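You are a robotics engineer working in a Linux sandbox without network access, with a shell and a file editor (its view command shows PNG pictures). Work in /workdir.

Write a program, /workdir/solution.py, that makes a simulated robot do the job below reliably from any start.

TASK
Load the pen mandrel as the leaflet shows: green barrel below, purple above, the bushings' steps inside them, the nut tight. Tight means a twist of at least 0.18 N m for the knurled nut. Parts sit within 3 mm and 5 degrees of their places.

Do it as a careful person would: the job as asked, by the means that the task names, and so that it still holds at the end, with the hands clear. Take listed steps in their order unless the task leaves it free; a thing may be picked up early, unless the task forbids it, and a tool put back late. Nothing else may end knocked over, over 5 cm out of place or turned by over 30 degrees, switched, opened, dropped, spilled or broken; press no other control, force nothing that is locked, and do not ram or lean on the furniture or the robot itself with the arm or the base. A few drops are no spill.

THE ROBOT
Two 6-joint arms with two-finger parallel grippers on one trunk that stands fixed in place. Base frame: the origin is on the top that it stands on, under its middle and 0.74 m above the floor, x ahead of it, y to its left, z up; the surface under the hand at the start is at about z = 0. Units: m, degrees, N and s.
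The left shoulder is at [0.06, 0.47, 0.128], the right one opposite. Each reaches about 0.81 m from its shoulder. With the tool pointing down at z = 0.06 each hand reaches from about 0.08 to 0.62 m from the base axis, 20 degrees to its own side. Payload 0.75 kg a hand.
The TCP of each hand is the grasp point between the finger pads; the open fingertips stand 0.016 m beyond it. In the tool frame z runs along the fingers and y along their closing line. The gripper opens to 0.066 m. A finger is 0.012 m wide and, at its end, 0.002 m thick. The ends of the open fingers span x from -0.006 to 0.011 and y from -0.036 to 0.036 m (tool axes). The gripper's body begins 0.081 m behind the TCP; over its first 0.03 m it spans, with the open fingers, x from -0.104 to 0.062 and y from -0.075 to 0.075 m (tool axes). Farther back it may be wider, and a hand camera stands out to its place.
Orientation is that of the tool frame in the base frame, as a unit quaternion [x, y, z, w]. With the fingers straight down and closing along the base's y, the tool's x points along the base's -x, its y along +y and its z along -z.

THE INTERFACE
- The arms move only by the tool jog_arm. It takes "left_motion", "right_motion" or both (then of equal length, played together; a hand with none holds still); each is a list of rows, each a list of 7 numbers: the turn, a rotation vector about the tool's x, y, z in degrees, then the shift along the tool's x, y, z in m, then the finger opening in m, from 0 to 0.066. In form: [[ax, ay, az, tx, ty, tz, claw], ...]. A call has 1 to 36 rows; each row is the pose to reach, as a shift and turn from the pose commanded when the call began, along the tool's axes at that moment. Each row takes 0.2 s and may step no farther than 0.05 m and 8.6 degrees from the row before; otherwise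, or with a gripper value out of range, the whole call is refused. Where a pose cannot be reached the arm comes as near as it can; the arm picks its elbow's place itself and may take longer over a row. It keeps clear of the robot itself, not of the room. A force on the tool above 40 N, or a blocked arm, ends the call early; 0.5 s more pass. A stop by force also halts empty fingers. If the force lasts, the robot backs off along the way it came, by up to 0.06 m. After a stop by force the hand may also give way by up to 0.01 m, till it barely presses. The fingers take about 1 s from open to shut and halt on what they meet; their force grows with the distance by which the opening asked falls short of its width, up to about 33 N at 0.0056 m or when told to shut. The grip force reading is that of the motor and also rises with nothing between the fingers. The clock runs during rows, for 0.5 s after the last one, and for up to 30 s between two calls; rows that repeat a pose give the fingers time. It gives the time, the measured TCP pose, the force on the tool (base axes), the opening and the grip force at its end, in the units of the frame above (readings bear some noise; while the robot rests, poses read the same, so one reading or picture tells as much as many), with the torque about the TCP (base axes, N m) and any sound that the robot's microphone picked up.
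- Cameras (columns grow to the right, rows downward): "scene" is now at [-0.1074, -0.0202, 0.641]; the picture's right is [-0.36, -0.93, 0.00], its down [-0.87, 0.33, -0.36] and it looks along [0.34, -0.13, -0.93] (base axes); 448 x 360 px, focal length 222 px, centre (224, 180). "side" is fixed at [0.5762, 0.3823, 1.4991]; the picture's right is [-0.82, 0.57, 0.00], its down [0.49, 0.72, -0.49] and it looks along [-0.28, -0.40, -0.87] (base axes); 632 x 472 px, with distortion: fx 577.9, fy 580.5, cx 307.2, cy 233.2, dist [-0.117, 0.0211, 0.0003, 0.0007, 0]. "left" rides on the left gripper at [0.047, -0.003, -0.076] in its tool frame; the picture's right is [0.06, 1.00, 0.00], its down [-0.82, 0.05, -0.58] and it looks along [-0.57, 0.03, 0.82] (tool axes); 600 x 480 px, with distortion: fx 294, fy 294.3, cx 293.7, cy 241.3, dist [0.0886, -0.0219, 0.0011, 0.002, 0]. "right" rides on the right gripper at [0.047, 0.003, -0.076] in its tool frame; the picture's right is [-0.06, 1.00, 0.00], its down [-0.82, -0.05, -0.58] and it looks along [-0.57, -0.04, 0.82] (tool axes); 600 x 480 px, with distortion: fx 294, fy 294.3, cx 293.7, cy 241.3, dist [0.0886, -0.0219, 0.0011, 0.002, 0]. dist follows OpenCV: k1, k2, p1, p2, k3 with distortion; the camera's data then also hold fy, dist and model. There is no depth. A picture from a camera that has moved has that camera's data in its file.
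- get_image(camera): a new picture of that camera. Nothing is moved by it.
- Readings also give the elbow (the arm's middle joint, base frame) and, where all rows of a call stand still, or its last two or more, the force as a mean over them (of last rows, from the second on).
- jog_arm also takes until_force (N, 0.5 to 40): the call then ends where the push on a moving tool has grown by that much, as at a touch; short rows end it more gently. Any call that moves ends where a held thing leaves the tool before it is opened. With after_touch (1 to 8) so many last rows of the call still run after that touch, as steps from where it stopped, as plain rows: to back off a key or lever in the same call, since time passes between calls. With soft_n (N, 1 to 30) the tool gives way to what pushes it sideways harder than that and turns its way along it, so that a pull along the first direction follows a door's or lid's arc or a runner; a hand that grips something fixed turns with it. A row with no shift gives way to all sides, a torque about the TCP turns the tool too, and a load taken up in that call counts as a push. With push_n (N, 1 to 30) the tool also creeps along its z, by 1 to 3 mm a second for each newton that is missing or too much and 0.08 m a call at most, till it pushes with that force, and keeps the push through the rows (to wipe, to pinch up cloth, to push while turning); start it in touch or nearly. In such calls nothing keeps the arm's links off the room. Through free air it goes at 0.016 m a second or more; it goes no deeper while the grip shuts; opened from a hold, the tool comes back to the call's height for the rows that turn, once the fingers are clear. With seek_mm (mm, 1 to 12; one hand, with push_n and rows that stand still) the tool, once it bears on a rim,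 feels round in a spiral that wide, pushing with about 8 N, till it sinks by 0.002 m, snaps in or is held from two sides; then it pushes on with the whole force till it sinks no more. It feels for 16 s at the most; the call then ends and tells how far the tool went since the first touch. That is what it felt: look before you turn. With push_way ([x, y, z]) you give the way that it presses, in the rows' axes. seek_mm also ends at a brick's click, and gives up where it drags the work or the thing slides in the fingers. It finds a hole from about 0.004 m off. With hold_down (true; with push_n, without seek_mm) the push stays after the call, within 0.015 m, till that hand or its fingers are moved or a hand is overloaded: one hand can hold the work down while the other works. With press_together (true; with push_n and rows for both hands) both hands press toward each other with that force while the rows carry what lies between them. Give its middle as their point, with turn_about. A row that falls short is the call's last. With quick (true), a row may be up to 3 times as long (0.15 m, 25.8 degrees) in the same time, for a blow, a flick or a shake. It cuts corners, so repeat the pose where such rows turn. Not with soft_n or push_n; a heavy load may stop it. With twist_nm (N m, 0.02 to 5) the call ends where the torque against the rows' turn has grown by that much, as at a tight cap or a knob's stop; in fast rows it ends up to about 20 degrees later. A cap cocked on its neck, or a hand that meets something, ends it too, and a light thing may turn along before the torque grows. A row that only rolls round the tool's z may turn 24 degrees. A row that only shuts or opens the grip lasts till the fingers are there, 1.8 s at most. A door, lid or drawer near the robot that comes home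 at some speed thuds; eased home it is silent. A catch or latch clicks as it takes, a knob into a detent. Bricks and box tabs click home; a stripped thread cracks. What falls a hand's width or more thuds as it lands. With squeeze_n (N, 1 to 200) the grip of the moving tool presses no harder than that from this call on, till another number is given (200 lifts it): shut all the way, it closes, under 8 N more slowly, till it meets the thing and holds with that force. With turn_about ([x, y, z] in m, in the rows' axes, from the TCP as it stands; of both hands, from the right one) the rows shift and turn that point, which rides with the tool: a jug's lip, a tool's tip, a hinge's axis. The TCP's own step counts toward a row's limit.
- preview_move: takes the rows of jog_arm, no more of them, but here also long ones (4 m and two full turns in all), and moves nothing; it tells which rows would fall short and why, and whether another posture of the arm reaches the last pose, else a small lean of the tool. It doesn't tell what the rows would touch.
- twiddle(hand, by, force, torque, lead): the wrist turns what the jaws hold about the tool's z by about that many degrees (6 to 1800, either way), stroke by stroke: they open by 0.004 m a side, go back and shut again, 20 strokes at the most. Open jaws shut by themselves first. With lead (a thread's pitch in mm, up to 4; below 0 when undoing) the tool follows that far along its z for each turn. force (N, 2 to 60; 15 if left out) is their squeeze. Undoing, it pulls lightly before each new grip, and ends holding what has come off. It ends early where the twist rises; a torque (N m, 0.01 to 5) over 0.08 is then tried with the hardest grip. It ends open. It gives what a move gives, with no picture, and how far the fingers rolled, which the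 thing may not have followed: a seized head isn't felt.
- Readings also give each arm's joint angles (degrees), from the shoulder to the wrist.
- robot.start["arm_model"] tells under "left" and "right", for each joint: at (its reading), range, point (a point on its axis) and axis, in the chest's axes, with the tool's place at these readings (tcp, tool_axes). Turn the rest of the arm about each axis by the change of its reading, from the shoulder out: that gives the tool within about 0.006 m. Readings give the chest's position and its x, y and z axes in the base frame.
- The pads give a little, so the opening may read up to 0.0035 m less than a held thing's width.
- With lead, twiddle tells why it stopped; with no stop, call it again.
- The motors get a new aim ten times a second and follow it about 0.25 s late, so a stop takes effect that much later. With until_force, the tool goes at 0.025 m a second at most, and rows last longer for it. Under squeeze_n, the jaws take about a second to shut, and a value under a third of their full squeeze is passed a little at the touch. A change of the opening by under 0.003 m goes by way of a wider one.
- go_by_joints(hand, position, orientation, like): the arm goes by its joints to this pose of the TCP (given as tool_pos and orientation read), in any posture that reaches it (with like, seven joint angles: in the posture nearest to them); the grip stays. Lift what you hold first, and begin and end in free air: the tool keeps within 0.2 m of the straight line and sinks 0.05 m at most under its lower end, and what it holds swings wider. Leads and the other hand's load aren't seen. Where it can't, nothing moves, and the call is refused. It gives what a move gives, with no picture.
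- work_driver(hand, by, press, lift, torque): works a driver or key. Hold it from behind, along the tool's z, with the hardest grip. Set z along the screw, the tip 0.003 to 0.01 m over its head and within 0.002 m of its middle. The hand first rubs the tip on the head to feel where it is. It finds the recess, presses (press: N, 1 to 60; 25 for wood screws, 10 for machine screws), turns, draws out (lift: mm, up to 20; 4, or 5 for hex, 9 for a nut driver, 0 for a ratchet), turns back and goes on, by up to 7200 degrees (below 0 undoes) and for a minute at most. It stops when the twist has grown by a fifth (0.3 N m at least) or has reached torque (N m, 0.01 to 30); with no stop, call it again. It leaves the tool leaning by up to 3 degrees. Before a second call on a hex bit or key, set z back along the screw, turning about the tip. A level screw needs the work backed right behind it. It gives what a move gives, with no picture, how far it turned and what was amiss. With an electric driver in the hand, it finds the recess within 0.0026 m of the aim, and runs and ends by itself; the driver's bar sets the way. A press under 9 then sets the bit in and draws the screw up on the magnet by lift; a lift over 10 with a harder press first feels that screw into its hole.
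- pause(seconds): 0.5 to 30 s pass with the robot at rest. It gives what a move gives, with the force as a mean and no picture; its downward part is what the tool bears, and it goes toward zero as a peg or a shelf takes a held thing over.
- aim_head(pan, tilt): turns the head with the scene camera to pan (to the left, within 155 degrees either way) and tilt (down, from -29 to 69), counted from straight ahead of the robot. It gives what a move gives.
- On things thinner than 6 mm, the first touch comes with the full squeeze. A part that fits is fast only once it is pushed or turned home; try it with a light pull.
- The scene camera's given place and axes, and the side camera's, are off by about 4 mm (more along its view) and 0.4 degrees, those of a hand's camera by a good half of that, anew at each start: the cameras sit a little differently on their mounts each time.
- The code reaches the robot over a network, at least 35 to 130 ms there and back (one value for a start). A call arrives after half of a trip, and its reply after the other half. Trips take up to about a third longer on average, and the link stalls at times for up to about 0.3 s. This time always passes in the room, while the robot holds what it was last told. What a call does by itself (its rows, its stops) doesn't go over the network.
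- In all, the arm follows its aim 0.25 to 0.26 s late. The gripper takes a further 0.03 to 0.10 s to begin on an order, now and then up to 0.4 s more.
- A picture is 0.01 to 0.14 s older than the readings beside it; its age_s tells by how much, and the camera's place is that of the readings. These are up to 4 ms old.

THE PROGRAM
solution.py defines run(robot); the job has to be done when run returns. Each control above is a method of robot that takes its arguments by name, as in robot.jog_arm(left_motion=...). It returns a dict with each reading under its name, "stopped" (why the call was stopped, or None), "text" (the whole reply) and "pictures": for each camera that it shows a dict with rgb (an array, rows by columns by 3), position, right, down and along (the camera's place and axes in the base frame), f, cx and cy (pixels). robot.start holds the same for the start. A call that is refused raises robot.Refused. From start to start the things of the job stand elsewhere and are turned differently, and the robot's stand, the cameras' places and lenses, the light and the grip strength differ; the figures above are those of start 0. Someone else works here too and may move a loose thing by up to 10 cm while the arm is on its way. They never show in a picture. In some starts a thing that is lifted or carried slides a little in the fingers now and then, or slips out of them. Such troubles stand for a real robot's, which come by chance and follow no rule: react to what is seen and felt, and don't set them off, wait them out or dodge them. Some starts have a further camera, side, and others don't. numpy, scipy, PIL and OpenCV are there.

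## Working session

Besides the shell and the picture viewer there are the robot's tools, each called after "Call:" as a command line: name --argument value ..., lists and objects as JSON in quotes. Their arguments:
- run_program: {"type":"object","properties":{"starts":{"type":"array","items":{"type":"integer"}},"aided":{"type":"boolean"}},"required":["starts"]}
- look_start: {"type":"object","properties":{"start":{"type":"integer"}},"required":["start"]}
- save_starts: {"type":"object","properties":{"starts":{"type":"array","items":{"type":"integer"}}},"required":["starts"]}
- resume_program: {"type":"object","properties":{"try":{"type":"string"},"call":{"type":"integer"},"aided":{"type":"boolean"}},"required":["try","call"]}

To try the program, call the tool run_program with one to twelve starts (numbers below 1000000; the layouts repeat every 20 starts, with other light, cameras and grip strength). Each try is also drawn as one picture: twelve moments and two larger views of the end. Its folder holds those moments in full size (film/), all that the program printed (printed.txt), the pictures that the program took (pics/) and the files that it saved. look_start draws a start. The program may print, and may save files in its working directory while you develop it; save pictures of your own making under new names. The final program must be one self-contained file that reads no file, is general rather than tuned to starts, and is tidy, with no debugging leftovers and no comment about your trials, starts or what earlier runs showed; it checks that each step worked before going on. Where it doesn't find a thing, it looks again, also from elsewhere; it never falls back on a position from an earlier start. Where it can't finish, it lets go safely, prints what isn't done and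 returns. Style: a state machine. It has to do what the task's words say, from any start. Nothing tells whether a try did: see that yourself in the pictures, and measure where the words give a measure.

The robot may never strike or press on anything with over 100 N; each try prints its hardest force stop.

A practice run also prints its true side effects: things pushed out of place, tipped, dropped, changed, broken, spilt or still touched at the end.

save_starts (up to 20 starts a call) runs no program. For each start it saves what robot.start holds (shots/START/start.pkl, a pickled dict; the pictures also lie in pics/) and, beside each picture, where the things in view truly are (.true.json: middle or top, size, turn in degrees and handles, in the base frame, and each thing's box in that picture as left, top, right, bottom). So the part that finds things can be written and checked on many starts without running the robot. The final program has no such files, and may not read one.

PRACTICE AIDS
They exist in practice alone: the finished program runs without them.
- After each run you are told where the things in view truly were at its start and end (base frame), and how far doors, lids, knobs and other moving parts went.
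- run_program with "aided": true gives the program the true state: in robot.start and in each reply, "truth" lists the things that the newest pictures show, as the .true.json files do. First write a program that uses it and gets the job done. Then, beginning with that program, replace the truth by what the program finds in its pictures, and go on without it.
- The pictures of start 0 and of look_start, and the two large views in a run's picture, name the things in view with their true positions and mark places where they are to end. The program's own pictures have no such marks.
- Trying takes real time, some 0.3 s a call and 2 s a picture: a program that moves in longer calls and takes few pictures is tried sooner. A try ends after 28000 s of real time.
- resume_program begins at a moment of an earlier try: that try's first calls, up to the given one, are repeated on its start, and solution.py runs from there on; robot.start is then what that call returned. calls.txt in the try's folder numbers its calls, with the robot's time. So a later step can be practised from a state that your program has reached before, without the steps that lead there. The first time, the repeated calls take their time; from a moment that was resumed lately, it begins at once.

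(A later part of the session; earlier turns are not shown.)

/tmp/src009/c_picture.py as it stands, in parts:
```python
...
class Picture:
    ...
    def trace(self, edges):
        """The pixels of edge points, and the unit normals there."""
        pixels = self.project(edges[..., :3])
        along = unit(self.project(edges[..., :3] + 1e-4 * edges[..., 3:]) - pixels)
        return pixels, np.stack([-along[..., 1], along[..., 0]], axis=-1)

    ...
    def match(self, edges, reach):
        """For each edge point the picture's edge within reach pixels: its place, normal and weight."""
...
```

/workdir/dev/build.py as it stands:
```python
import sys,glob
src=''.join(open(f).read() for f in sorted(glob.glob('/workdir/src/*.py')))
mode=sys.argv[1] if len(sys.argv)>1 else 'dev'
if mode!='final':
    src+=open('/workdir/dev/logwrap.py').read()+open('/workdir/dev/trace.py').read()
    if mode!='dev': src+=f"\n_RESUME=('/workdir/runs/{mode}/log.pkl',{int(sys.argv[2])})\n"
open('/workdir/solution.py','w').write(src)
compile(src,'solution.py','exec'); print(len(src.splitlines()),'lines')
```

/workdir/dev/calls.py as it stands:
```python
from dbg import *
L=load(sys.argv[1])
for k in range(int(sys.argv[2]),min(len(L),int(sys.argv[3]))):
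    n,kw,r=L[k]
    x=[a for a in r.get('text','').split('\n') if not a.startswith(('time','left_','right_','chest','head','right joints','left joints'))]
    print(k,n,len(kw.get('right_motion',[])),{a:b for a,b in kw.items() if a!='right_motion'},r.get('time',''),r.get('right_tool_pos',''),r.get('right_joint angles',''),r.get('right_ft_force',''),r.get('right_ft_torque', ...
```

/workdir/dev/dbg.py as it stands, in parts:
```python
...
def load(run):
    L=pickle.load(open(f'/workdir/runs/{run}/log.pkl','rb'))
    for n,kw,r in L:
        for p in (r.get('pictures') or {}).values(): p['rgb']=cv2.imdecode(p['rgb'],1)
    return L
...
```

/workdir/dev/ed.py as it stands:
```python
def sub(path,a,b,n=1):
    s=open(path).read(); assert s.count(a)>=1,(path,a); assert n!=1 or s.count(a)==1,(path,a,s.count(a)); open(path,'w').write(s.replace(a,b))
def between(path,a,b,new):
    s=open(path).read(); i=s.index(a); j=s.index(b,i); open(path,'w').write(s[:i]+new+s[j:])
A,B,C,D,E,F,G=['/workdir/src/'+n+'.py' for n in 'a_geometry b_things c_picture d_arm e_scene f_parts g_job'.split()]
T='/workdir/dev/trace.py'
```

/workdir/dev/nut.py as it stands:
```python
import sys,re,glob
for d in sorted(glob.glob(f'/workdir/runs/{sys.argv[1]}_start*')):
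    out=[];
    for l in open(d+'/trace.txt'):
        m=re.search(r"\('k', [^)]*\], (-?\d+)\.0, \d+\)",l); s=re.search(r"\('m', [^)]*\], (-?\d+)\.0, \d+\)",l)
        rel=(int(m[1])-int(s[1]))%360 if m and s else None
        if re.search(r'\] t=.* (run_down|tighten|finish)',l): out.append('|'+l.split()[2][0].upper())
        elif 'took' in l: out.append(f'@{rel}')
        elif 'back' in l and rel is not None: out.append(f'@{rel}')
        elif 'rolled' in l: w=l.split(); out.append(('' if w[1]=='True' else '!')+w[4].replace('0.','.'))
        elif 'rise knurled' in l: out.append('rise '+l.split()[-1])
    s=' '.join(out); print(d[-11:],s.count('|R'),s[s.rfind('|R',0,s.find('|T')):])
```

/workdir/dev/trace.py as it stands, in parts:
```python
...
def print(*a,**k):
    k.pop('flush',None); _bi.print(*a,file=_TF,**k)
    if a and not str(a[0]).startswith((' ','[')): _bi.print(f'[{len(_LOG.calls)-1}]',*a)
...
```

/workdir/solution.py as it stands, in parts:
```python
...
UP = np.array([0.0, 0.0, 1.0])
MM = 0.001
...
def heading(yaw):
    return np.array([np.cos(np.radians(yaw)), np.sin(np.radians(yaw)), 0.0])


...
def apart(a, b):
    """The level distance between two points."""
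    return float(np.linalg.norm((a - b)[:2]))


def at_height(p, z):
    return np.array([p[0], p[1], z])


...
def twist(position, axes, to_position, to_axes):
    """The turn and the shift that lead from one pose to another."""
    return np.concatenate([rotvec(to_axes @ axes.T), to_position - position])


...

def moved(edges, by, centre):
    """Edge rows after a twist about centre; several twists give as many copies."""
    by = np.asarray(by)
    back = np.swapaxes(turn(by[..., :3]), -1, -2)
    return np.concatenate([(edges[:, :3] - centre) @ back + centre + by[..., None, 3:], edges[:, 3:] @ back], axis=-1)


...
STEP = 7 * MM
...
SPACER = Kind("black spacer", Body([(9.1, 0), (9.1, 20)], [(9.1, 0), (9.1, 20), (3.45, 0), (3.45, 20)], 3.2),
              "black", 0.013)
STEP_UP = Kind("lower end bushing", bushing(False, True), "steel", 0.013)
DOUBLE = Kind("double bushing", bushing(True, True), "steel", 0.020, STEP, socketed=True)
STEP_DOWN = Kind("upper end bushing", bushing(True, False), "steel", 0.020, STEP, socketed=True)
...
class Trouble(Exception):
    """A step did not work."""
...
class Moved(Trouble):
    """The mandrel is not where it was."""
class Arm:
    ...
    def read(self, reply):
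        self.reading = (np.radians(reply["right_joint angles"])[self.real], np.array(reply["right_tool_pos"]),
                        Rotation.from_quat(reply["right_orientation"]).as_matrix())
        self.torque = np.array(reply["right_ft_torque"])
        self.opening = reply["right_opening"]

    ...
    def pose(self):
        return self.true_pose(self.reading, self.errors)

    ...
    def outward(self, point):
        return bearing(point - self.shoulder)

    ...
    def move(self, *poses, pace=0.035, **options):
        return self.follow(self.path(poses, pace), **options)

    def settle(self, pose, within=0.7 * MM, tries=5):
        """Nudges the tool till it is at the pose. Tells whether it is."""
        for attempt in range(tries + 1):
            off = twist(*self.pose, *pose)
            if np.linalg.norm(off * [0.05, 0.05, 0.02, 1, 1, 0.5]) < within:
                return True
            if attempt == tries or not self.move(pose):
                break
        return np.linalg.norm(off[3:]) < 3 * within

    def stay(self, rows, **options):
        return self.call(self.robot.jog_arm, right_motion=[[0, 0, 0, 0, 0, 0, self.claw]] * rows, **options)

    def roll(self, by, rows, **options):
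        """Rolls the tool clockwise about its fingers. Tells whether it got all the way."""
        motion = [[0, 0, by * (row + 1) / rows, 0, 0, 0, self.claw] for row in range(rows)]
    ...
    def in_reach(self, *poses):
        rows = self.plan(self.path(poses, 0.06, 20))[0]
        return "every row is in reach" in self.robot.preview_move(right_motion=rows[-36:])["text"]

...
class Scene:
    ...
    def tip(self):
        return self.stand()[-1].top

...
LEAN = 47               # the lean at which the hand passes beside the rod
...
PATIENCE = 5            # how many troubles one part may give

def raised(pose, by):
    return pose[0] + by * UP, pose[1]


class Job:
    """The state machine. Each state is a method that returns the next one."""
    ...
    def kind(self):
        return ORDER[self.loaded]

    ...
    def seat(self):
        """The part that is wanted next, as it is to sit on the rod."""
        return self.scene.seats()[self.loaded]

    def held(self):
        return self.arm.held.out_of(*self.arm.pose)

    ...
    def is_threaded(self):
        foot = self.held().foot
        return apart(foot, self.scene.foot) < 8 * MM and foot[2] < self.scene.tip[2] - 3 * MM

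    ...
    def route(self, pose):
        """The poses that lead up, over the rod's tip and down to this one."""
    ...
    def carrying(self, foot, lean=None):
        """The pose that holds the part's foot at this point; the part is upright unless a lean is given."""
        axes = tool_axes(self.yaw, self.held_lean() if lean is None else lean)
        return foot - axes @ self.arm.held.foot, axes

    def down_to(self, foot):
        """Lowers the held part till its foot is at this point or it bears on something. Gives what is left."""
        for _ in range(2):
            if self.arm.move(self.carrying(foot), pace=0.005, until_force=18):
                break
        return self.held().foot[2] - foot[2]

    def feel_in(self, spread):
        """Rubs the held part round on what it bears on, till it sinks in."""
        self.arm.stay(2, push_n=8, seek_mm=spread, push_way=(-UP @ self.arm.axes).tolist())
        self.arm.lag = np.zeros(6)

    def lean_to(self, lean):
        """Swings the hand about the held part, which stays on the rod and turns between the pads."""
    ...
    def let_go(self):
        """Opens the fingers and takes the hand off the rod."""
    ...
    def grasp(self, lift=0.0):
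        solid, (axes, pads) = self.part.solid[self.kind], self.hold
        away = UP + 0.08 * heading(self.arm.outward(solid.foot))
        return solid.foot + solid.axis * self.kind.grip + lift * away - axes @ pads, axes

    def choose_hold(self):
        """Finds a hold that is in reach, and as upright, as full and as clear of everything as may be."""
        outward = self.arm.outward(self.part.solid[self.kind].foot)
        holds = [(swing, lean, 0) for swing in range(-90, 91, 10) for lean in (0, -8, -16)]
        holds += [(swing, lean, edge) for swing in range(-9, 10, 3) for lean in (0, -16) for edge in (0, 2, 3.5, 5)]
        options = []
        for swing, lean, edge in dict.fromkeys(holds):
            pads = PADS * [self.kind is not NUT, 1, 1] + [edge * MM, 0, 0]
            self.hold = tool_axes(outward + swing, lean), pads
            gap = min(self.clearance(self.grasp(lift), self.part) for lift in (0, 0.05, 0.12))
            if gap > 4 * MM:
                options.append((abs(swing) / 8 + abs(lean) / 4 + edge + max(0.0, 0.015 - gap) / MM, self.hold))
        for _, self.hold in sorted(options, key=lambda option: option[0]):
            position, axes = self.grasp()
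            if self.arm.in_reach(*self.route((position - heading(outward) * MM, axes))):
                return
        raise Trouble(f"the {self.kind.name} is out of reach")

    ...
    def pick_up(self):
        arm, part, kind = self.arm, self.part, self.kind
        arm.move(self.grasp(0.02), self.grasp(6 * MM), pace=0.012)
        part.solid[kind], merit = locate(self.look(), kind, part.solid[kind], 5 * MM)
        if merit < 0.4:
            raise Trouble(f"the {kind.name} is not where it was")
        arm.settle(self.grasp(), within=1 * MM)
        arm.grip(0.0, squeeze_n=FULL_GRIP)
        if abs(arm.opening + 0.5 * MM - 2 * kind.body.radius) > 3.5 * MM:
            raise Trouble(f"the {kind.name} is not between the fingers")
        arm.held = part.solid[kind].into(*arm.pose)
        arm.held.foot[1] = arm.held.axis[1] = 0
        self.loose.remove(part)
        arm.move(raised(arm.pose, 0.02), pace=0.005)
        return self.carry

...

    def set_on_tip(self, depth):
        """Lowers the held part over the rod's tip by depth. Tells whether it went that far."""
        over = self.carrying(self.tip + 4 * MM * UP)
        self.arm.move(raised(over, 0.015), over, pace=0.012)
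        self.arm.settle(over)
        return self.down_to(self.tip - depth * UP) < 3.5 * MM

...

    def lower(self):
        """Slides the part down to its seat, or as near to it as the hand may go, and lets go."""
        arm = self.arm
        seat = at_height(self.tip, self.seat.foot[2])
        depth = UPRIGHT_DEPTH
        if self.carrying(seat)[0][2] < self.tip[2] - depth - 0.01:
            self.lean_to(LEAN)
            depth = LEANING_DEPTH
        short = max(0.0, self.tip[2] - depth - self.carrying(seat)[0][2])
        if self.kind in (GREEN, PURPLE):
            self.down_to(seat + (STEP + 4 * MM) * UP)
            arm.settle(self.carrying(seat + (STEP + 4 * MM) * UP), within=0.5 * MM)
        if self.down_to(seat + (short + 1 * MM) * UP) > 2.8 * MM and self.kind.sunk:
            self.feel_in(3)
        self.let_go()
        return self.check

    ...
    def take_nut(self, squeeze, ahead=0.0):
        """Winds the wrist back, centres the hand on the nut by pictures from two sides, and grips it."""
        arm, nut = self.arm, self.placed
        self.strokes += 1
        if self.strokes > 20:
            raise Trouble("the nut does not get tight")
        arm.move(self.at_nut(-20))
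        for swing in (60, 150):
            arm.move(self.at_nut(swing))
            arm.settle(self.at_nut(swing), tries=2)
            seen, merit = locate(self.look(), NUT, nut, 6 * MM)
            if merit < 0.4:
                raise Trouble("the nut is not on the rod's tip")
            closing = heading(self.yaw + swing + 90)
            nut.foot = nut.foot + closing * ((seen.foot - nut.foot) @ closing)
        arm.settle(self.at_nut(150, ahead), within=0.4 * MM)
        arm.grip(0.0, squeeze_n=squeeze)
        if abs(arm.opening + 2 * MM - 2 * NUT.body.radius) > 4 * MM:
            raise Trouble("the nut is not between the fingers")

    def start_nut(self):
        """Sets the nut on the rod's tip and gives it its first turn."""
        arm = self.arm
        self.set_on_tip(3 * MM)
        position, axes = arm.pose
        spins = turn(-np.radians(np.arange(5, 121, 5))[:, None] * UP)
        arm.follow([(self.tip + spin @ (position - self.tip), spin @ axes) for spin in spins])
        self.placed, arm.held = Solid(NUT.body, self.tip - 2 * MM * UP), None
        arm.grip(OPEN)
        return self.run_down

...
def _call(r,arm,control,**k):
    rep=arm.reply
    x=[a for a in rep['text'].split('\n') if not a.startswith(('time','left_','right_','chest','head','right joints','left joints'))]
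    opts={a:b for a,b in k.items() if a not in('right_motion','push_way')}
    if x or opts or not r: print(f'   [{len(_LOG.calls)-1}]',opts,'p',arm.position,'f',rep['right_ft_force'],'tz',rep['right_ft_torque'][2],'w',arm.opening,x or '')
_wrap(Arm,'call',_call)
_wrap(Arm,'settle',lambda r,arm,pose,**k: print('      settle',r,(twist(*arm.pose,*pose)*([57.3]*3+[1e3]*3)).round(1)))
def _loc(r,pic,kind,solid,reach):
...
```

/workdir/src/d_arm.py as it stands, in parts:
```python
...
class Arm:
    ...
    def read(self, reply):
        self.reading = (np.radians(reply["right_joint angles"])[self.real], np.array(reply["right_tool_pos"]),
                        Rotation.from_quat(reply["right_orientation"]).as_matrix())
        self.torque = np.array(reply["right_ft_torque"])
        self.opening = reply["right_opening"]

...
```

View /workdir/runs/016_start44/film.png

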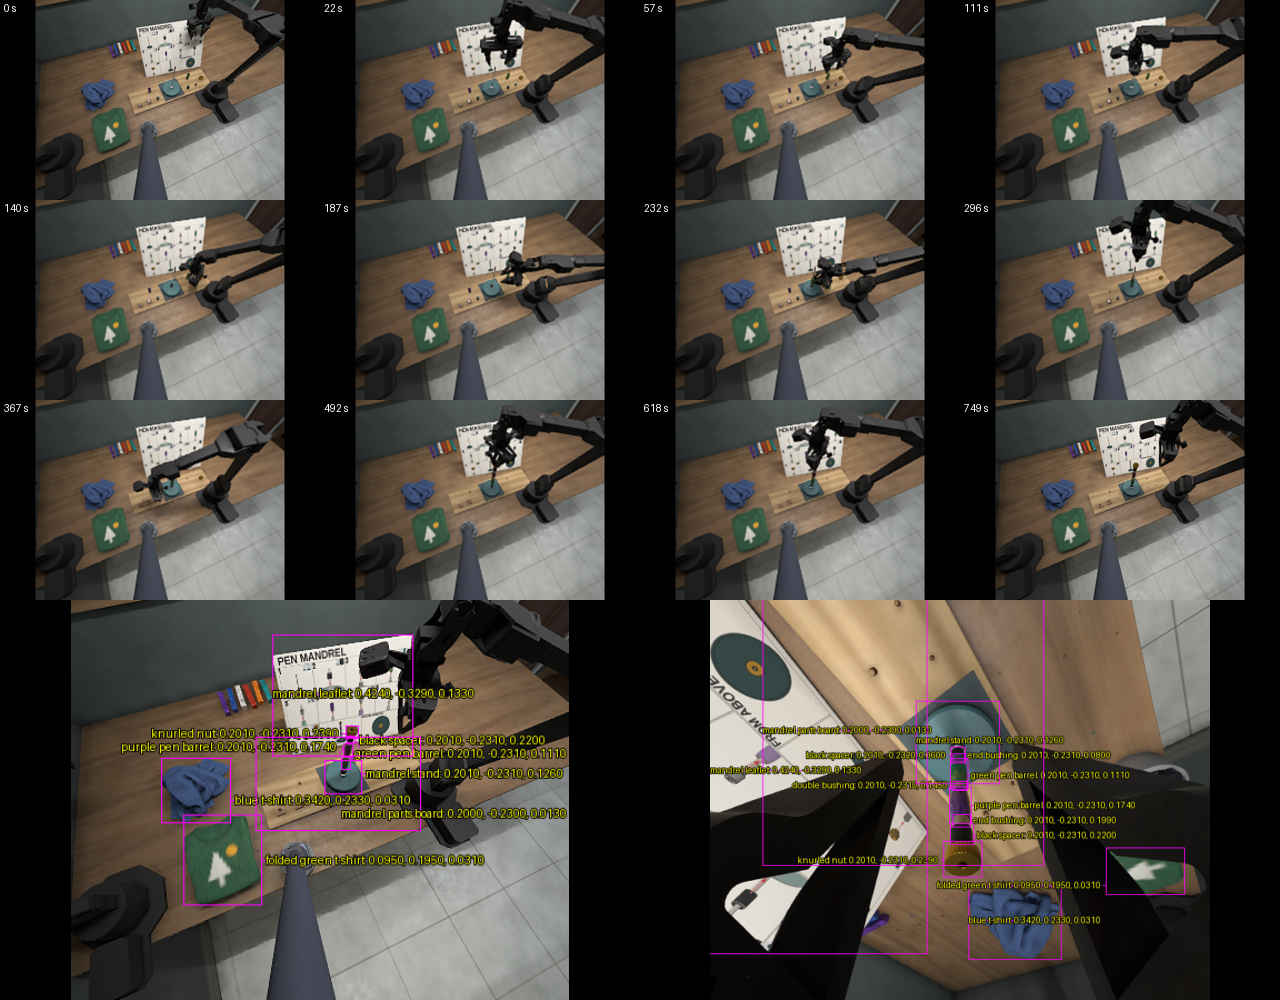

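```bash
cd /workdir; for d in runs/016_*; do grep -E -B8 -A1 "\] t=.* feel_in" $d/trace.txt | grep -E "settle|until_force|feel_in|seek|down_to" | sed -E "s/'stops so far[^']*'//; s/\{'until_force': 18\}//; s/\{'push_n': 8, //; s/the right tool went since the first touch//; s/ +/ /g; s/p \[[^]]*\]//; s/tz.* w [0-9.]*//; s/\(right hand\).*//" | cut -c1-90 | tr '\n' ';' | sed "s/^/${d: -2} /" | fold -w 4000; echo; done | cut -c1-900; grep -h "^      held" runs/016_start{41,48,50}/trace.txt
```

```text
40  settle True [ 0.2 -0. -0.1 0.2 -0.1 -1. ]; [45]  f [1.8, 5.6, 15.7]  ; down_to 0.2300 left 8.3;[45] t=108.5 feel_in black spacer; [46] 'seek_mm': 4}  f [2.7, 1.9, 4.9]  [': [-0.0017, -0.0023, -0.0834]']; settle True [-0.1 -0.4 0. 0.3 -0. 0.2]; [239]  f [2.7, 3.1, 4.7]  ; down_to 0.2300 left 4.6;[239] t=360.0 feel_in upper end bushing; [240] 'seek_mm': 4}  f [2.3, 1.7, 3.4]  [': [0.0, 0.0005, -0.0342]', 'stopped in row 2 ;
41  settle True [-0.1 -0.1 -0.1 1.1 -0.9 0.6]; [48]  f [1.4, 2.7, 12.8]  ; down_to 0.2300 left 6.0;[48] t=113.7 feel_in black spacer; [49] 'seek_mm': 4}  f [-0.6, 1.1, 3.1]  [': [-0.0003, -0.0008, -0.0819]']; [195]  f [2.8, 6.1, 4.7]  ; down_to 0.2300 left 0.7; [196]  f [-0.3, 1.5, 3.1]  ; down_to 0.1630 left 0.9; settle True [ 0. 0.1 0.2 -0.2 -0.1 -0.9]; [197]  f [-0.4, -1.8, 18.3]  ; down_to 0.1530 left 6.7;[197] t=322.6 feel_in purple barrel; [198] 'seek_mm': 3}  f [0.8, -0.1, 3.5]  [': [-0.0011, -0.0026, -0.0074]', 'stopped in ro;

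43  settle True [ 0.1 0.4 0.2 0. 0.4 -0.3]; [43]  f [-1.1, -0.4, 21.5]  ; down_to 0.2300 left 7.0;[43] t=108.1 feel_in black spacer; [44] 'seek_mm': 4}  f [-0.6, -1.3, 7.7]  [': [-0.0009, -0.0012, -0.0624]'];
44  settle True [ 0. 0.2 0.2 -0.2 -0.3 0.2]; [104]  f [2.4, 2.4, 2.8]  ; down_to 0.2300 left 3.6;[104] t=155.5 feel_in lower end bushing; [105] 'seek_mm': 4}  f [0.8, -1.5, 2.2]  ;
45  settle True [-0. -0.2 -0.1 -0.4 -0.8 1.5]; [219]  f [2.7, 5.1, 14.4]  ; down_to 0.2300 left 6.8;[219] t=274.3 feel_in double bushing; [220] 'seek_mm': 4}  f [4.8, 0.0, 4.0]  [': [-0.0012, -0.0012, -0.0827]'];
46  settle True [-0.1 -0. -0.1 -0.2 -0.4 0.6]; [41]  f [1.3, 1.2, 2.8]  ; down_to 0.2300 left 5.6;[41] t=104.6 feel_in black spacer; [42] 'seek_mm': 4}  f [-3.0, -3.1, 4.7]  ; settle True [ 0.1 -0.3 -0.5 -0.2 0.5 -0.5]; [98]  f [3.5, 9.3, 10.5]  ; down_to 0.2300 left 5.8;[98] t=165.3 feel_in lower end bushing; [99] 'seek_mm': 4}  f [-1.1, 2.5, 3.1]  [': [0.0003, 0.0008, -0.0809]'];

48  settle True [ 0.1 -0.2 -0.1 0.1 0.5 0.5]; [162]  f [3.5, 3.3, 13.6]  ; down_to 0.2300 left 6.5;[162] t=266.9 feel_in double bushing; [163] 'seek_mm': 4}  f [0.0, -3.3, 4.7]  [': [0.0015, 0.0031, -0.0824]'];
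50  settle True [-0.2 0.1 -0.2 0.4 -0.1 1. ]; [211]  f [-1.5, 0.8, 4.2]  ; down_to 0.2300 left -1.5; [212]  f [-0.7, -1.6, -5.2]  ["stopped in row 6 ; [213]  f [-2.1, -2.5, -4.0]  ["stopped in row 3 ; down_to 0.1900 left 29.1;[213] t=323.3 feel_in upper end bushing; [214] 'seek_mm': 3}  f [-3.7, -2.7, 14.4]  [': [0.0002, 0.0002, -0.0001]'];
52  settle True [ 0. 0.2 -0. -0.1 0.3 0.5]; [146]  f [3.6, 6.9, 16.1]  []; down_to 0.2300 left 7.7;[146] t=244.7 feel_in lower end bushing; [147] 'seek_mm': 4}  f [-0.1, -2.1, 4.2]  [': [-0.0007, -0.0014, -0.0839]', ]; settle True [ 0.1 0.1 -0.3 0.8 -0.2 -0. ]; [262]  f [2.1, 3.5, 5.1]  []; down_to 0.2300 left 4.4;[262] t=439.0 feel_in upper end bushing; [263] 'seek_mm': 4}  f [1.1, 7.4, 13.1]  [': [0.001, -0.0005, -0.0008]', ];
54  [183]  f [3.1, 5.5, 3.4]  ; down_to 0.2300 left -0.3; [184]  f [0.2, 0.1, 3.7]  ; down_to 0.1630 left 1.8; settle True [0.1 0.2 0.2 0.1 0. 0.4]; [187]  f [0.2, 0.7, 16.4]  ; down_to 0.1530 left 5.5;[187] t=312.6 feel_in purple barrel; [188] 'seek_mm': 3}  f [0.4, 0.4, 3.4]  [': [0.0, -0.0004, -0.0087]', 'stopped in row 2 ; settle True [-0.1 -0. 0.1 -1. 1.1 -0.5]; [211]  f [1.5, 1.9, 13.9]  ; down_to 0.2300 left 5.9;[211] t=352.3 feel_in upper end bushing; [212] 'seek_mm': 4}  f [0.0, -0.1, 3.4]  [': [-0.0004, 0.003, -0.0147]', 'stopped in row ;
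      held 0.75 foot by [-0.2 -0.   0.5] axis [ 0.1 -0. ] -> [0.9 0.1]
      held 0.83 foot by [ 1.1 -0.  -0.2] axis [15.6 -0. ] -> [14.9  0. ]
      held 0.74 foot by [ 0.1 -0.1 -0.1] axis [0.3 0. ] -> [0.9 0.3]
      held 0.73 foot by [ 0.8 -0.  -4.1] axis [-0.2 -0. ] -> [ 2.5 -0.1]
      held 0.74 foot by [-0.7 -0.  -0.1] axis [-0.5 -0. ] -> [0.3 0. ]
      held 0.73 foot by [ 0.5 -0.1  0.2] axis [-0.4  0. ] -> [0.1 0. ]
      held 0.81 foot by [ 0.3 -0.   0.2] axis [-0.2 -0. ] -> [0.9 0.2]
      held 0.78 foot by [ 1.3  0.  -1.3] axis [ 0.2 -0. ] -> [-2.1  0. ]
      held 0.72 foot by [-0.5 -0.1  3.2] axis [-0.2  0. ] -> [1.8 0. ]
      held 0.79 foot by [ 0.4 -0.1 -0. ] axis [16. -0.] -> [16.4  0. ]
      held 0.68 foot by [-0.1 -0.3 -0.1] axis [-0.3  0. ] -> [0.  0.3]
      held 0.66 foot by [-0.4 -0.1 -0.4] axis [-0.1 -0. ] -> [-0.1 -0. ]
      held 0.76 foot by [-0.9 -0.2  0.2] axis [ 0.3 -0. ] -> [1.3 0.2]
      held 0.68 foot by [-0.1 -0.1 -0. ] axis [0.1 0. ] -> [0.1 0.1]
      held 0.70 foot by [-0.3 -0.1  0. ] axis [-0.1  0. ] -> [0.8 0. ]
      held 0.71 foot by [-0.1 -0.   0.1] axis [-0.4 -0. ] -> [-1.7  0. ]
      held 0.71 foot by [-0.3 -0.1  0.2] axis [-0.1 -0. ] -> [2.6 0.1]
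      held 0.77 foot by [ 0.1 -0.1  0. ] axis [15.7 -0. ] -> [15.9 -0. ]
      held 0.78 foot by [-0.2 -0.5 -0.1] axis [-0. -0.] -> [0.5 0.6]
      held 0.71 foot by [-0.6 -0.1 -0.1] axis [-0. -0.] -> [0.1 0.2]
      held 0.77 foot by [-1.2 -0.2  0.5] axis [ 0.9 -0. ] -> [1.7 0.1]
      held 0.70 foot by [-0.4 -0.2 -0. ] axis [-0.4 -0. ] -> [-0.8 -0.1]
      held 0.74 foot by [-0.4 -0.1  0.1] axis [-0.2  0. ] -> [0.8 0. ]
      held 0.75 foot by [ 1.9 -0.1 -2. ] axis [0.2 0. ] -> [-3.   0.1]
```

```bash
cd /workdir; grep -h -A8 "screw knurled" runs/013_*/printed.txt runs/009_start1/printed.txt | grep -E "until|seek|down_to" | cut -c1-330; grep -h "seek" runs/016_*/trace.txt | sed -E 's/.*first touch[^]]*\]//' | sort | uniq -c | cut -c1-260;  for d in runs/016_*; do grep -A12 "start_nut" $d/trace.txt | grep -E "until|down_to|took" | sed -E "s/'stops so far[^']*'//; s/\{'until_force': 18\}//;s/ +/ /g; s/p \[[^]]*\]//; s/tz.* w [0-9.]*//" | tr '\n' ';' | cut -c1-200; echo; done | grep .
```

```text
   [256] {'until_force': 18} p [ 0.192  -0.2257  0.2586] f [ 3.2  9.1 13.2] w 0.0256 
      down_to 0.2340 left 6.1
   [257] {'push_n': 8, 'seek_mm': 3} p [ 0.1929 -0.2229  0.2528] f [0.2 0.3 2.5] w 0.0255 ['the right tool went since the first touch: [0.0008, 0.0026, -0.0059]', 'stopped in row 2 (right hand): it sank and bears again, or is held from two sides; the commanded pose is now the measured one']
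   [241] {'until_force': 18} p [ 0.2007 -0.2293  0.259 ] f [ 1.7  4.8 11.2] w 0.0271 
      down_to 0.2340 left 4.9
   [242] {'push_n': 8, 'seek_mm': 3} p [ 0.1997 -0.2293  0.2546] f [6.  0.3 9.1] w 0.0262 ['the right tool went since the first touch: [-0.0009, -0.0001, -0.0046]']
   [364] {'until_force': 18} p [ 0.2028 -0.2294  0.2569] f [-1.1 -0.6 13.8] w 0.0266 
      down_to 0.2340 left 6.6
   [365] {'push_n': 8, 'seek_mm': 3} p [ 0.2026 -0.2291  0.2551] f [ 3.1  6.  11.2] w 0.0262 ['the right tool went since the first touch: [0.0001, -0.0001, -0.002]']
   [238] {'until_force': 8} p [ 0.2027 -0.231   0.2566] f [-0.9 -1.4 -4.5] w 0.0266 ["stopped in row 2 (right hand): the force on the tool changed by as much as was asked; the commanded pose now lies on the row's line, as far along as the tool got"]
      down_to 0.2320 left 5.3
      1    [105] {'push_n': 8, 'seek_mm': 4} p [ 0.2066 -0.2262  0.1732] f [0.8, -1.5, 2.2] tz -0.02 w 0.0146 
      1    [42] {'push_n': 8, 'seek_mm': 4} p [ 0.1923 -0.2248  0.1721] f [-3.0, -3.1, 4.7] tz 0.01 w 0.0176 
      4 ', 'stopped in row 2 (right hand): it sank and bears again, or is held from two sides; the commanded pose is now the measured one']
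      2 ', 'stops so far: 1, the hardest at 40 N']
      7 ']
 [289]  f [2.8, 7.3, 8.3]  ; down_to 0.2340 left 3.0; took [ 0.2027 -0.23 0.235 ] [('k', [0.2, -0.23, 0.244], -168.0, 0), ('m', [0.2, -0.23, 0.126], -90.0, 0)];
 [264]  f [4.0, 5.1, 5.7]  ; down_to 0.2340 left 1.7; took [ 0.2035 -0.2288 0.235 ] [('k', [0.201, -0.229, 0.244], -154.0, 0), ('m', [0.201, -0.229, 0.126], -90.0, 0)];
 [277]  f [5.8, 6.4, 7.5]  ; down_to 0.2340 left 1.1; took [ 0.2034 -0.2326 0.235 ] [('k', [0.2, -0.23, 0.244], -153.0, 0), ('m', [0.2, -0.23, 0.126], -90.0, 0)];
 [242]  f [2.3, 5.9, 6.7]  ; down_to 0.2340 left 1.9; took [ 0.2013 -0.2295 0.235 ] [('k', [0.2, -0.229, 0.244], -158.0, 0), ('m', [0.2, -0.229, 0.126], -90.0, 0)];
 [266]  f [3.0, 6.6, 7.4]  ; down_to 0.2340 left 1.5; took [ 0.2034 -0.232 0.235 ] [('k', [0.2, -0.23, 0.244], -153.0, 0), ('m', [0.2, -0.23, 0.126], -90.0, 0)];
 [314]  f [0.6, 0.6, 12.6]  ; down_to 0.2340 left 1.8; took [ 0.2088 -0.2343 0.235 ] [('k', [0.2, -0.23, 0.244], -166.0, 0), ('m', [0.2, -0.23, 0.126], -90.0, 0)];
 [307]  f [2.9, 4.9, 11.2]  ; down_to 0.2340 left 2.8; took [ 0.1911 -0.2267 0.235 ] [('k', [0.2, -0.229, 0.244], -157.0, 0), ('m', [0.2, -0.229, 0.126], -90.0, 0)];
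 [248]  f [1.3, 1.6, 8.8]  ; down_to 0.2340 left 1.6; took [ 0.2002 -0.2311 0.235 ] [('k', [0.201, -0.23, 0.244], -154.0, 0), ('m', [0.201, -0.23, 0.126], -91.0, 0)];
 [255]  f [2.8, 9.1, 6.2]  ; down_to 0.2340 left 0.8; took [ 0.2023 -0.2305 0.235 ] [('k', [0.2, -0.23, 0.244], -156.0, 0), ('m', [0.2, -0.23, 0.126], -90.0, 0)];
 [257]  f [0.0, 0.6, 12.8]  ; down_to 0.2340 left 2.3; took [ 0.1995 -0.2242 0.235 ] [('k', [0.201, -0.229, 0.244], -151.0, 0), ('m', [0.201, -0.229, 0.126], -90.0, 0)];
 [307]  f [3.2, 6.7, 6.4]  []; down_to 0.2340 left 1.7;
 [266]  f [3.4, 7.6, 7.6]  ; down_to 0.2340 left 1.9; took [ 0.2012 -0.2342 0.235 ] [('k', [0.2, -0.23, 0.244], -151.0, 0), ('m', [0.2, -0.23, 0.126], -90.0, 0)];
```

```bash
cd /workdir; grep -n -A4 "pick_up double" runs/016_start44/trace.txt | cut -c1-150; cd dev; n=$(grep "pick_up double" ../runs/016_start44/trace.txt | sed -E 's/\[([0-9]+)\].*/\1/'); python calls.py 016_start44 $n $((n+10)) | cut -c1-140;  python calls.py 016_start46 197 206 | cut -c1-140; python - <<'E'
import pickle,numpy as np
np.set_printoptions(precision=2,suppress=True)
L=pickle.load(open('/workdir/runs/016_start46/log.pkl','rb'))
for k in range(200,205): print(k,np.array(L[k][1]['right_motion'])[:,:6]*[1,1,1,1e3,1e3,1e3])
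E
grep -h settle ../runs/016*/trace.txt | awk '{print $2}' | sort | uniq -c
```

```text
128:[151] t=243.9 pick_up double bushing
129-      locate double bushing 0.68 by [ 0.2 -0.1  0.4]
130-      settle False [-0.4 -0.1  0.1 -0.2 -2.  -3.5]
131-   [159] {'squeeze_n': 200} p [0.1711 0.004  0.0469] f [-1.5, -7.1, -0.6] tz 0.01 w 0.0149 
132-      r_read 0.4817 [76.8 31.  80.4  1.8 68.6 -1. ]
151 get_image 0 {'camera': 'right'}      
152 jog_arm 5 {} 246.6 [0.164, 0.002, 0.0353] [76.8, 32.3, 0.0, 80.2, 2.0, 68.8, -0.8] [1.1, 0.5, 3.2] [-0.19, 0.02, 0.0] []
153 get_image 0 {'camera': 'right'}      
154 jog_arm 1 {} 247.7 [0.165, -0.0008, 0.0317] [76.7, 32.4, 0.0, 80.8, 1.8, 68.5, -0.8] [2.2, 8.8, -0.7] [-0.17, 0.15, -0.01] []
155 jog_arm 1 {} 248.5 [0.1658, -0.0005, 0.0384] [76.7, 31.5, 0.0, 80.9, 1.5, 68.7, -1.3] [1.2, 9.3, -2.8] [0.2, 0.04, -0.02] []
156 jog_arm 1 {} 249.2 [0.1643, -0.0002, 0.0428] [76.9, 30.9, 0.0, 81.0, 1.5, 68.7, -1.0] [1.3, 11.1, -2.9] [-0.16, 0.0, 0.05] []
157 jog_arm 1 {} 250.0 [0.1655, 0.0019, 0.0432] [76.6, 30.9, 0.0, 81.0, 2.0, 68.2, -1.3] [-0.3, -1.5, 0.0] [-0.16, -0.01, 0.03] []
158 jog_arm 1 {} 250.8 [0.1649, 0.003, 0.0455] [76.8, 31.0, 0.0, 80.5, 1.9, 68.6, -1.0] [-1.2, -8.9, 0.4] [0.24, 0.0, -0.02] []
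159 jog_arm 3 {'squeeze_n': 200} 252.3 [0.1648, 0.0031, 0.0455] [76.8, 31.0, 0.0, 80.4, 1.8, 68.6, -1.0] [-1.5, -7.1, -0.6] [0.16, 0.04, 0.0
160 jog_arm 5 {} 254.1 [0.1648, 0.006, 0.0689] [76.9, 29.6, 0.0, 78.1, 1.8, 71.9, -1.1] [0.9, 2.8, -4.7] [0.16, -0.02, -0.05] []
197 get_image 0 {'camera': 'right'}      
198 jog_arm 5 {} 333.0 [0.163, -0.0484, 0.0433] [77.4, 21.2, 0.0, 97.3, -2.8, 59.7, -3.6] [0.2, 1.6, 3.5] [-0.21, 0.06, -0.02] []
199 get_image 0 {'camera': 'right'}      
200 jog_arm 1 {} 334.0 [0.163, -0.0475, 0.0397] [77.4, 21.6, 0.0, 97.6, -2.8, 58.9, -3.6] [0.2, 1.8, 4.1] [-0.26, -0.05, 0.02] []
201 jog_arm 1 {} 334.8 [0.1603, -0.05, 0.0381] [77.4, 21.4, 0.0, 98.2, -2.2, 58.7, -3.8] [2.4, 9.9, -2.0] [-0.22, -0.05, 0.01] []
202 jog_arm 1 {} 335.6 [0.1606, -0.0488, 0.0394] [77.4, 21.4, 0.0, 97.9, -2.1, 58.9, -4.0] [-1.8, -3.3, -3.1] [0.2, -0.1, 0.02] []
203 jog_arm 1 {} 336.3 [0.1621, -0.0456, 0.0423] [77.4, 21.4, 0.0, 97.2, -2.5, 59.0, -3.7] [-1.6, -5.8, -0.6] [0.1, 0.07, -0.03] []
204 jog_arm 1 {} 337.1 [0.1606, -0.0496, 0.0375] [77.4, 21.4, 0.0, 98.3, -2.2, 58.4, -4.0] [-0.1, 2.7, 1.8] [-0.22, -0.03, -0.01] []
205 jog_arm 3 {'squeeze_n': 200} 338.5 [0.1609, -0.05, 0.0372] [77.3, 21.4, 0.0, 98.4, -2.2, 58.4, -6.7] [1.4, 2.0, 2.7] [-0.14, 0.1, 0.46] 
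200 [[-0.38 -0.23 -0.22 -0.14  1.76  3.13]]
201 [[-0.39 -1.19  0.07 -1.33  1.52 -9.07]]
202 [[ 0.42 -0.01  0.01 -4.26 -1.51 -0.57]]
203 [[ 0.22 -0.13 -0.11 -1.63  1.31  1.87]]
204 [[-0.39  1.23  0.    7.19 -0.21  7.22]]
     86 False
    471 True
```

```bash
cd /workdir; cat > dev/t27.py <<'E'
import pickle,numpy as np,re,glob,sys
np.set_printoptions(precision=1,suppress=True,linewidth=200)
for d in sorted(glob.glob(f'/workdir/runs/{sys.argv[1]}_start*')):
    L=pickle.load(open(d+'/log.pkl','rb')); T=open(d+'/trace.txt').read().split('\n'); out=[]
    for i,l in enumerate(T):
        m=re.match(r'\[(\d+)\] t=\S+ pick_up (\w+)',l)
        if not m: continue
        a=int(m[1]); zs=[]; k=a-1
        while True:
            n,kw,r=L[k]
            if n=='jog_arm':
                if 'squeeze_n' in kw: break
                zs.append(r['right_tool_pos'][2])
            k+=1
        s=[x for x in T[i:i+8] if 'settle' in x][0]; e=float(s.replace(']',' ').split()[-1])
        z=(np.array(zs)-zs[-1])*1e3-e
        out.append(f"{m[2][:2]} {z[0]-50:.0f},{z[1]-6:.0f},min{z.min():.0f},n{len(z)-2}")
    print(d[-2:],' | '.join(out))
E
python dev/t27.py 016; cd dev; python calls.py 016_start44 147 153 | cut -c1-140;python - <<'E'
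import pickle,numpy as np
np.set_printoptions(precision=2,suppress=True)
L=pickle.load(open('/workdir/runs/016_start44/log.pkl','rb'))
print(np.array(L[152][1]['right_motion'])[:,:6]*[1,1,1,1e3,1e3,1e3])
print(np.array(L[150][1]['right_motion'])[-5:,:6]*[1,1,1,1e3,1e3,1e3])
E
```

```text
40 bl -2,-2,min0,n1 | lo -2,-1,min0,n1 | gr -4,-3,min0,n1 | do -6,-8,min-4,n4 | pu -8,-6,min-1,n5 | up -5,-8,min-2,n1 | bl -3,-2,min-1,n2 | kn 1,-1,min0,n1
41 bl -1,0,min-1,n4 | lo 3,1,min0,n1 | gr -1,0,min-0,n1 | do -6,-6,min-7,n3 | pu -7,-7,min-4,n3 | up -4,-5,min-2,n5 | bl -2,-3,min-0,n1 | kn 2,1,min-0,n1
42 bl -0,-1,min-1,n4 | lo -0,-0,min1,n1 | gr -1,-2,min-2,n3 | do -7,-8,min-5,n4 | pu -11,-11,min-5,n5 | up -4,-10,min-4,n1 | bl -4,-6,min-0,n5 | kn 0,0,min-1,n4
43 bl -2,-0,min0,n1 | lo 2,2,min-0,n2 | gr 0,-1,min0,n1 | do -8,-7,min-7,n5 | pu -3,-5,min-2,n5 | up -0,-6,min0,n1 | bl -3,-4,min-1,n2 | kn -2,-1,min-1,n1
44 bl -1,-1,min-1,n4 | lo 1,3,min-0,n2 | gr -4,-2,min1,n1 | do -6,-13,min-10,n5 | pu -3,-1,min-0,n1 | up -6,-5,min-2,n3 | bl -5,-3,min-0,n1 | kn -1,1,min-1,n5
45 bl 2,-0,min0,n1 | lo 4,2,min1,n5 | gr -2,-2,min-0,n2 | do -6,-1,min-1,n5 | pu -10,-8,min-5,n5 | up -3,-5,min-1,n3 | bl -6,-4,min1,n1 | kn -3,-2,min0,n1
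46 bl -0,-2,min-1,n2 | lo -0,1,min1,n1 | gr -5,-1,min-1,n5 | do -4,-2,min-1,n2 | pu -11,-5,min-0,n1 | up -1,-3,min-2,n5 | up 1,2,min-1,n3 | bl -7,-5,min-1,n4 | kn -3,-3,min-0,n1
47 bl -3,-2,min0,n1 | lo 3,2,min-0,n4 | gr 0,0,min0,n1 | do -10,-8,min-4,n3 | pu -4,-2,min-0,n1 | up -4,-6,min-1,n5 | bl -7,-4,min-0,n1 | kn 0,1,min0,n1
48 bl -1,1,min0,n1 | lo 1,-1,min-0,n2 | gr -1,0,min-1,n2 | do -5,1,min-3,n3 | pu -6,-8,min-2,n4 | up -0,-1,min-2,n2 | bl -5,-4,min-2,n4 | kn -1,0,min-0,n4
50 bl -5,-2,min-0,n1 | lo 0,1,min0,n1 | gr -1,-2,min-0,n1 | do -8,-8,min-6,n5 | pu -9,-7,min-1,n0 | up -0,-3,min0,n1 | bl -6,-5,min-0,n1 | kn -0,0,min-1,n2
147 jog_arm 1 {} 236.5 [0.1733, -0.2744, 0.1628] [59.0, -56.4, 0.0, 155.0, 1.8, 34.4, -0.8] [0.9, 0.7, -4.0] [0.15, 0.02, 0.0] []
148 get_image 0 {'camera': 'right'}      
149 preview_move 16 {}      ['every row is in reach']
150 jog_arm 23 {} 243.9 [0.1657, 0.0079, 0.0862] [76.8, 30.5, 0.0, 73.2, 1.8, 77.9, -1.7] [-1.8, -9.5, 0.4] [-0.28, -0.01, 0.07] []
151 get_image 0 {'camera': 'right'}      
152 jog_arm 5 {} 246.6 [0.164, 0.002, 0.0353] [76.8, 32.3, 0.0, 80.2, 2.0, 68.8, -0.8] [1.1, 0.5, 3.2] [-0.19, 0.02, 0.0] []
[[ 0.   -0.36  0.7   1.65 -0.56  8.12]
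 [-0.   -0.71  1.    3.31 -1.08 16.25]
 [ 0.04 -1.07  1.28  4.96 -1.68 24.36]
 [ 0.02  0.58  1.07  7.28 -2.35 45.32]
 [ 0.04  0.58  1.    7.92 -2.62 52.26]]
[[  -8.06   49.29  -17.36 -109.23  138.31  169.37]
 [  -8.09   49.33  -17.17  -93.96  140.89  195.44]
 [  -8.27   48.22  -17.04  -99.71  146.28  213.94]
 [  -8.28   48.26  -16.99  -97.65  149.93  232.58]
 [  -8.28   48.26  -17.    -97.65  149.94  232.58]]Traceback (most recent call last):
  File "/workdir/dev/t27.py", line 15, in <module>
    s=[x for x in T[i:i+8] if 'settle' in x][0]; e=float(s.replace(']',' ').split()[-1])
      ~~~~~~~~~~~~~~~~~~~~~~~~~~~~~~~~~~~~~~^^^
IndexError: list index out of range
```

```bash
cd /workdir
cd dev; python - <<'E'
from ed import *
between(D,'''    def settle(self''','''    def stay(self''','''    def settle(self, pose, within=0.7 * MM, tries=5):
        """Nudges the tool till it is at the pose. Gives the distance that is left."""
        for _ in range(tries):
            off = twist(*self.pose, *pose)
            if np.linalg.norm(off * [0.05, 0.05, 0.02, 1, 1, 0.5]) < within or not self.move(pose):
                break
        return np.linalg.norm(self.position - pose[0])

    def ease(self):
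        """Lifts the tool till it bears on nothing."""
        for _ in range(4):
            if self.force[2] > 11:
                self.move(raised(self.pose, 1.5 * MM))

''')
sub(D,'''        self.torque = np.array(reply["right_ft_torque"])
''','''        self.force, self.torque = np.array(reply["right_ft_force"]), np.array(reply["right_ft_torque"])
''')
sub(G,'''def raised(pose, by):
    return pose[0] + by * UP, pose[1]


''','')
sub(A,'''def moved(edges''','''def raised(pose, by):
    return pose[0] + by * UP, pose[1]


def moved(edges''')
sub(G,'''        away = UP + 0.08 * heading(self.arm.outward(solid.foot))
        return solid.foot + solid.axis * self.kind.grip + lift * away - axes @ pads, axes
''','''        away = UP + 0.08 * heading(self.arm.outward(solid.foot))
        dip = 6 * MM * abs(axes[2, 0])
        return solid.foot + solid.axis * (self.kind.grip + dip) + lift * away - axes @ pads, axes
''')
sub(B,'"black", 0.013)','"black", 0.014)')
sub(B,'"steel", 0.020, STEP','"steel", 0.0205, STEP',2)
sub(G,'''        for _, self.hold in sorted(options, key=lambda option: option[0]):
            position, axes = self.grasp()
            if self.arm.in_reach(*self.route((position - heading(outward) * MM, axes))):
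                return
''','''        options.sort(key=lambda option: option[0])
        for margin in (3 * MM, MM) if self.troubles[self.loaded] else (MM,):
            for _, self.hold in options:
                position, axes = self.grasp()
                if self.arm.in_reach(*self.route((position - heading(outward) * margin, axes))):
                    return
''')
sub(G,"arm.move(self.grasp(0.02), self.grasp(6 * MM), pace=0.012)","arm.move(self.grasp(0.012), pace=0.008)")
sub(G,'''        arm.settle(self.grasp(), within=1 * MM)
''','''        if arm.settle(self.grasp(), within=1 * MM, tries=8) > 4.5 * MM:
            raise Trouble(f"the fingers do not get round the {kind.name}")
        arm.ease()
''')
between(G,'''    def set_on_tip(self''','''    def lower(self''','''    def set_on_tip(self, depth, slack):
        """Lowers the held part over the rod's tip by depth, and feels for the bore if it is short by over slack."""
        over = self.carrying(self.tip + 4 * MM * UP)
        self.arm.move(raised(over, 0.015), over, pace=0.012)
        self.arm.settle(over)
        if self.down_to(self.tip - depth * UP) > slack:
            self.feel_in(4)
            if apart(self.held().foot, self.tip) < 5 * MM:
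                self.tip = at_height(self.held().foot, self.tip[2])

    def thread(self):
        """Slips the part over the rod's tip."""
        self.set_on_tip(7 * MM, 3.5 * MM)
        if not self.is_threaded():
            raise Trouble(f"the {self.kind.name} does not go on the rod")
        return self.lower

''')
sub(G,"self.set_on_tip(3 * MM)","self.set_on_tip(3 * MM, 2.7 * MM)")
sub(G,"if self.strokes > 20:","if self.strokes > 18:")
sub(T,"print('      settle',r,","print('      settle',r<.003,")
sub(T,"if not a.startswith(('time',","if not a.startswith(('stops so','time',")
E
cd ..; python dev/build.py dev
cat > /tmp/tail.py <<'E'

import os
_START=int(os.getcwd().split('start')[-1]) if 'start' in os.getcwd() else 0
_ONCE=set()
def _once(name,cond,act):
    f=getattr(Job,name)
    def g(job,*a,**k):
        if (name,act) not in _ONCE and cond(job):
            _ONCE.add((name,act)); print('  TEST',name); return act(job,f)
        return f(job,*a,**k)
    setattr(Job,name,g)
def _mv(job,f): raise Moved('test: moved')
def _belief(job,f):
    for so in job.part.solid.values(): so.foot=so.foot+[0.,.03,0]
    return f(job)
def _stuck(job,f):
    A=job.arm; job.lean_to(LEAN); seat=at_height(job.tip,job.seat.foot[2]); job.down_to(seat+.012*UP)
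    A.move(job.carrying(seat+.011*UP+heading(job.yaw+90)*.006)); A.move(job.carrying(seat+.005*UP+heading(job.yaw+90)*.006),pace=.003); job.let_go(); return job.check
def _give(job,f): job.troubles[job.loaded]=PATIENCE; raise Trouble('test: give up')
def _nutmiss(job,f): job.tip=job.tip+heading(job.yaw)*.0035; return f(job)
def _nuttrouble(job,f): raise Trouble('test: nut')
if _START==60:
    _once('choose',lambda j:j.loaded==4,_mv); _once('thread',lambda j:j.loaded==6,_mv)
    _once('run_down',lambda j:j.strokes==3,_mv)
if _START==61:
    _once('approach',lambda j:j.loaded==4,_belief); _once('lower',lambda j:j.loaded==2,_stuck); _once('lower',lambda j:j.loaded==4,lambda j,f:_stuck(j,f))
    _once('start_nut',lambda j:True,_nutmiss); _once('run_down',lambda j:j.strokes==2,_nuttrouble)
if _START==62: _once('thread',lambda j:j.loaded==2,_give)
E
cat /tmp/tail.py >> solution.py; python -c "import solution"; rm -f trace.txt
```

```text
1584 lines
```

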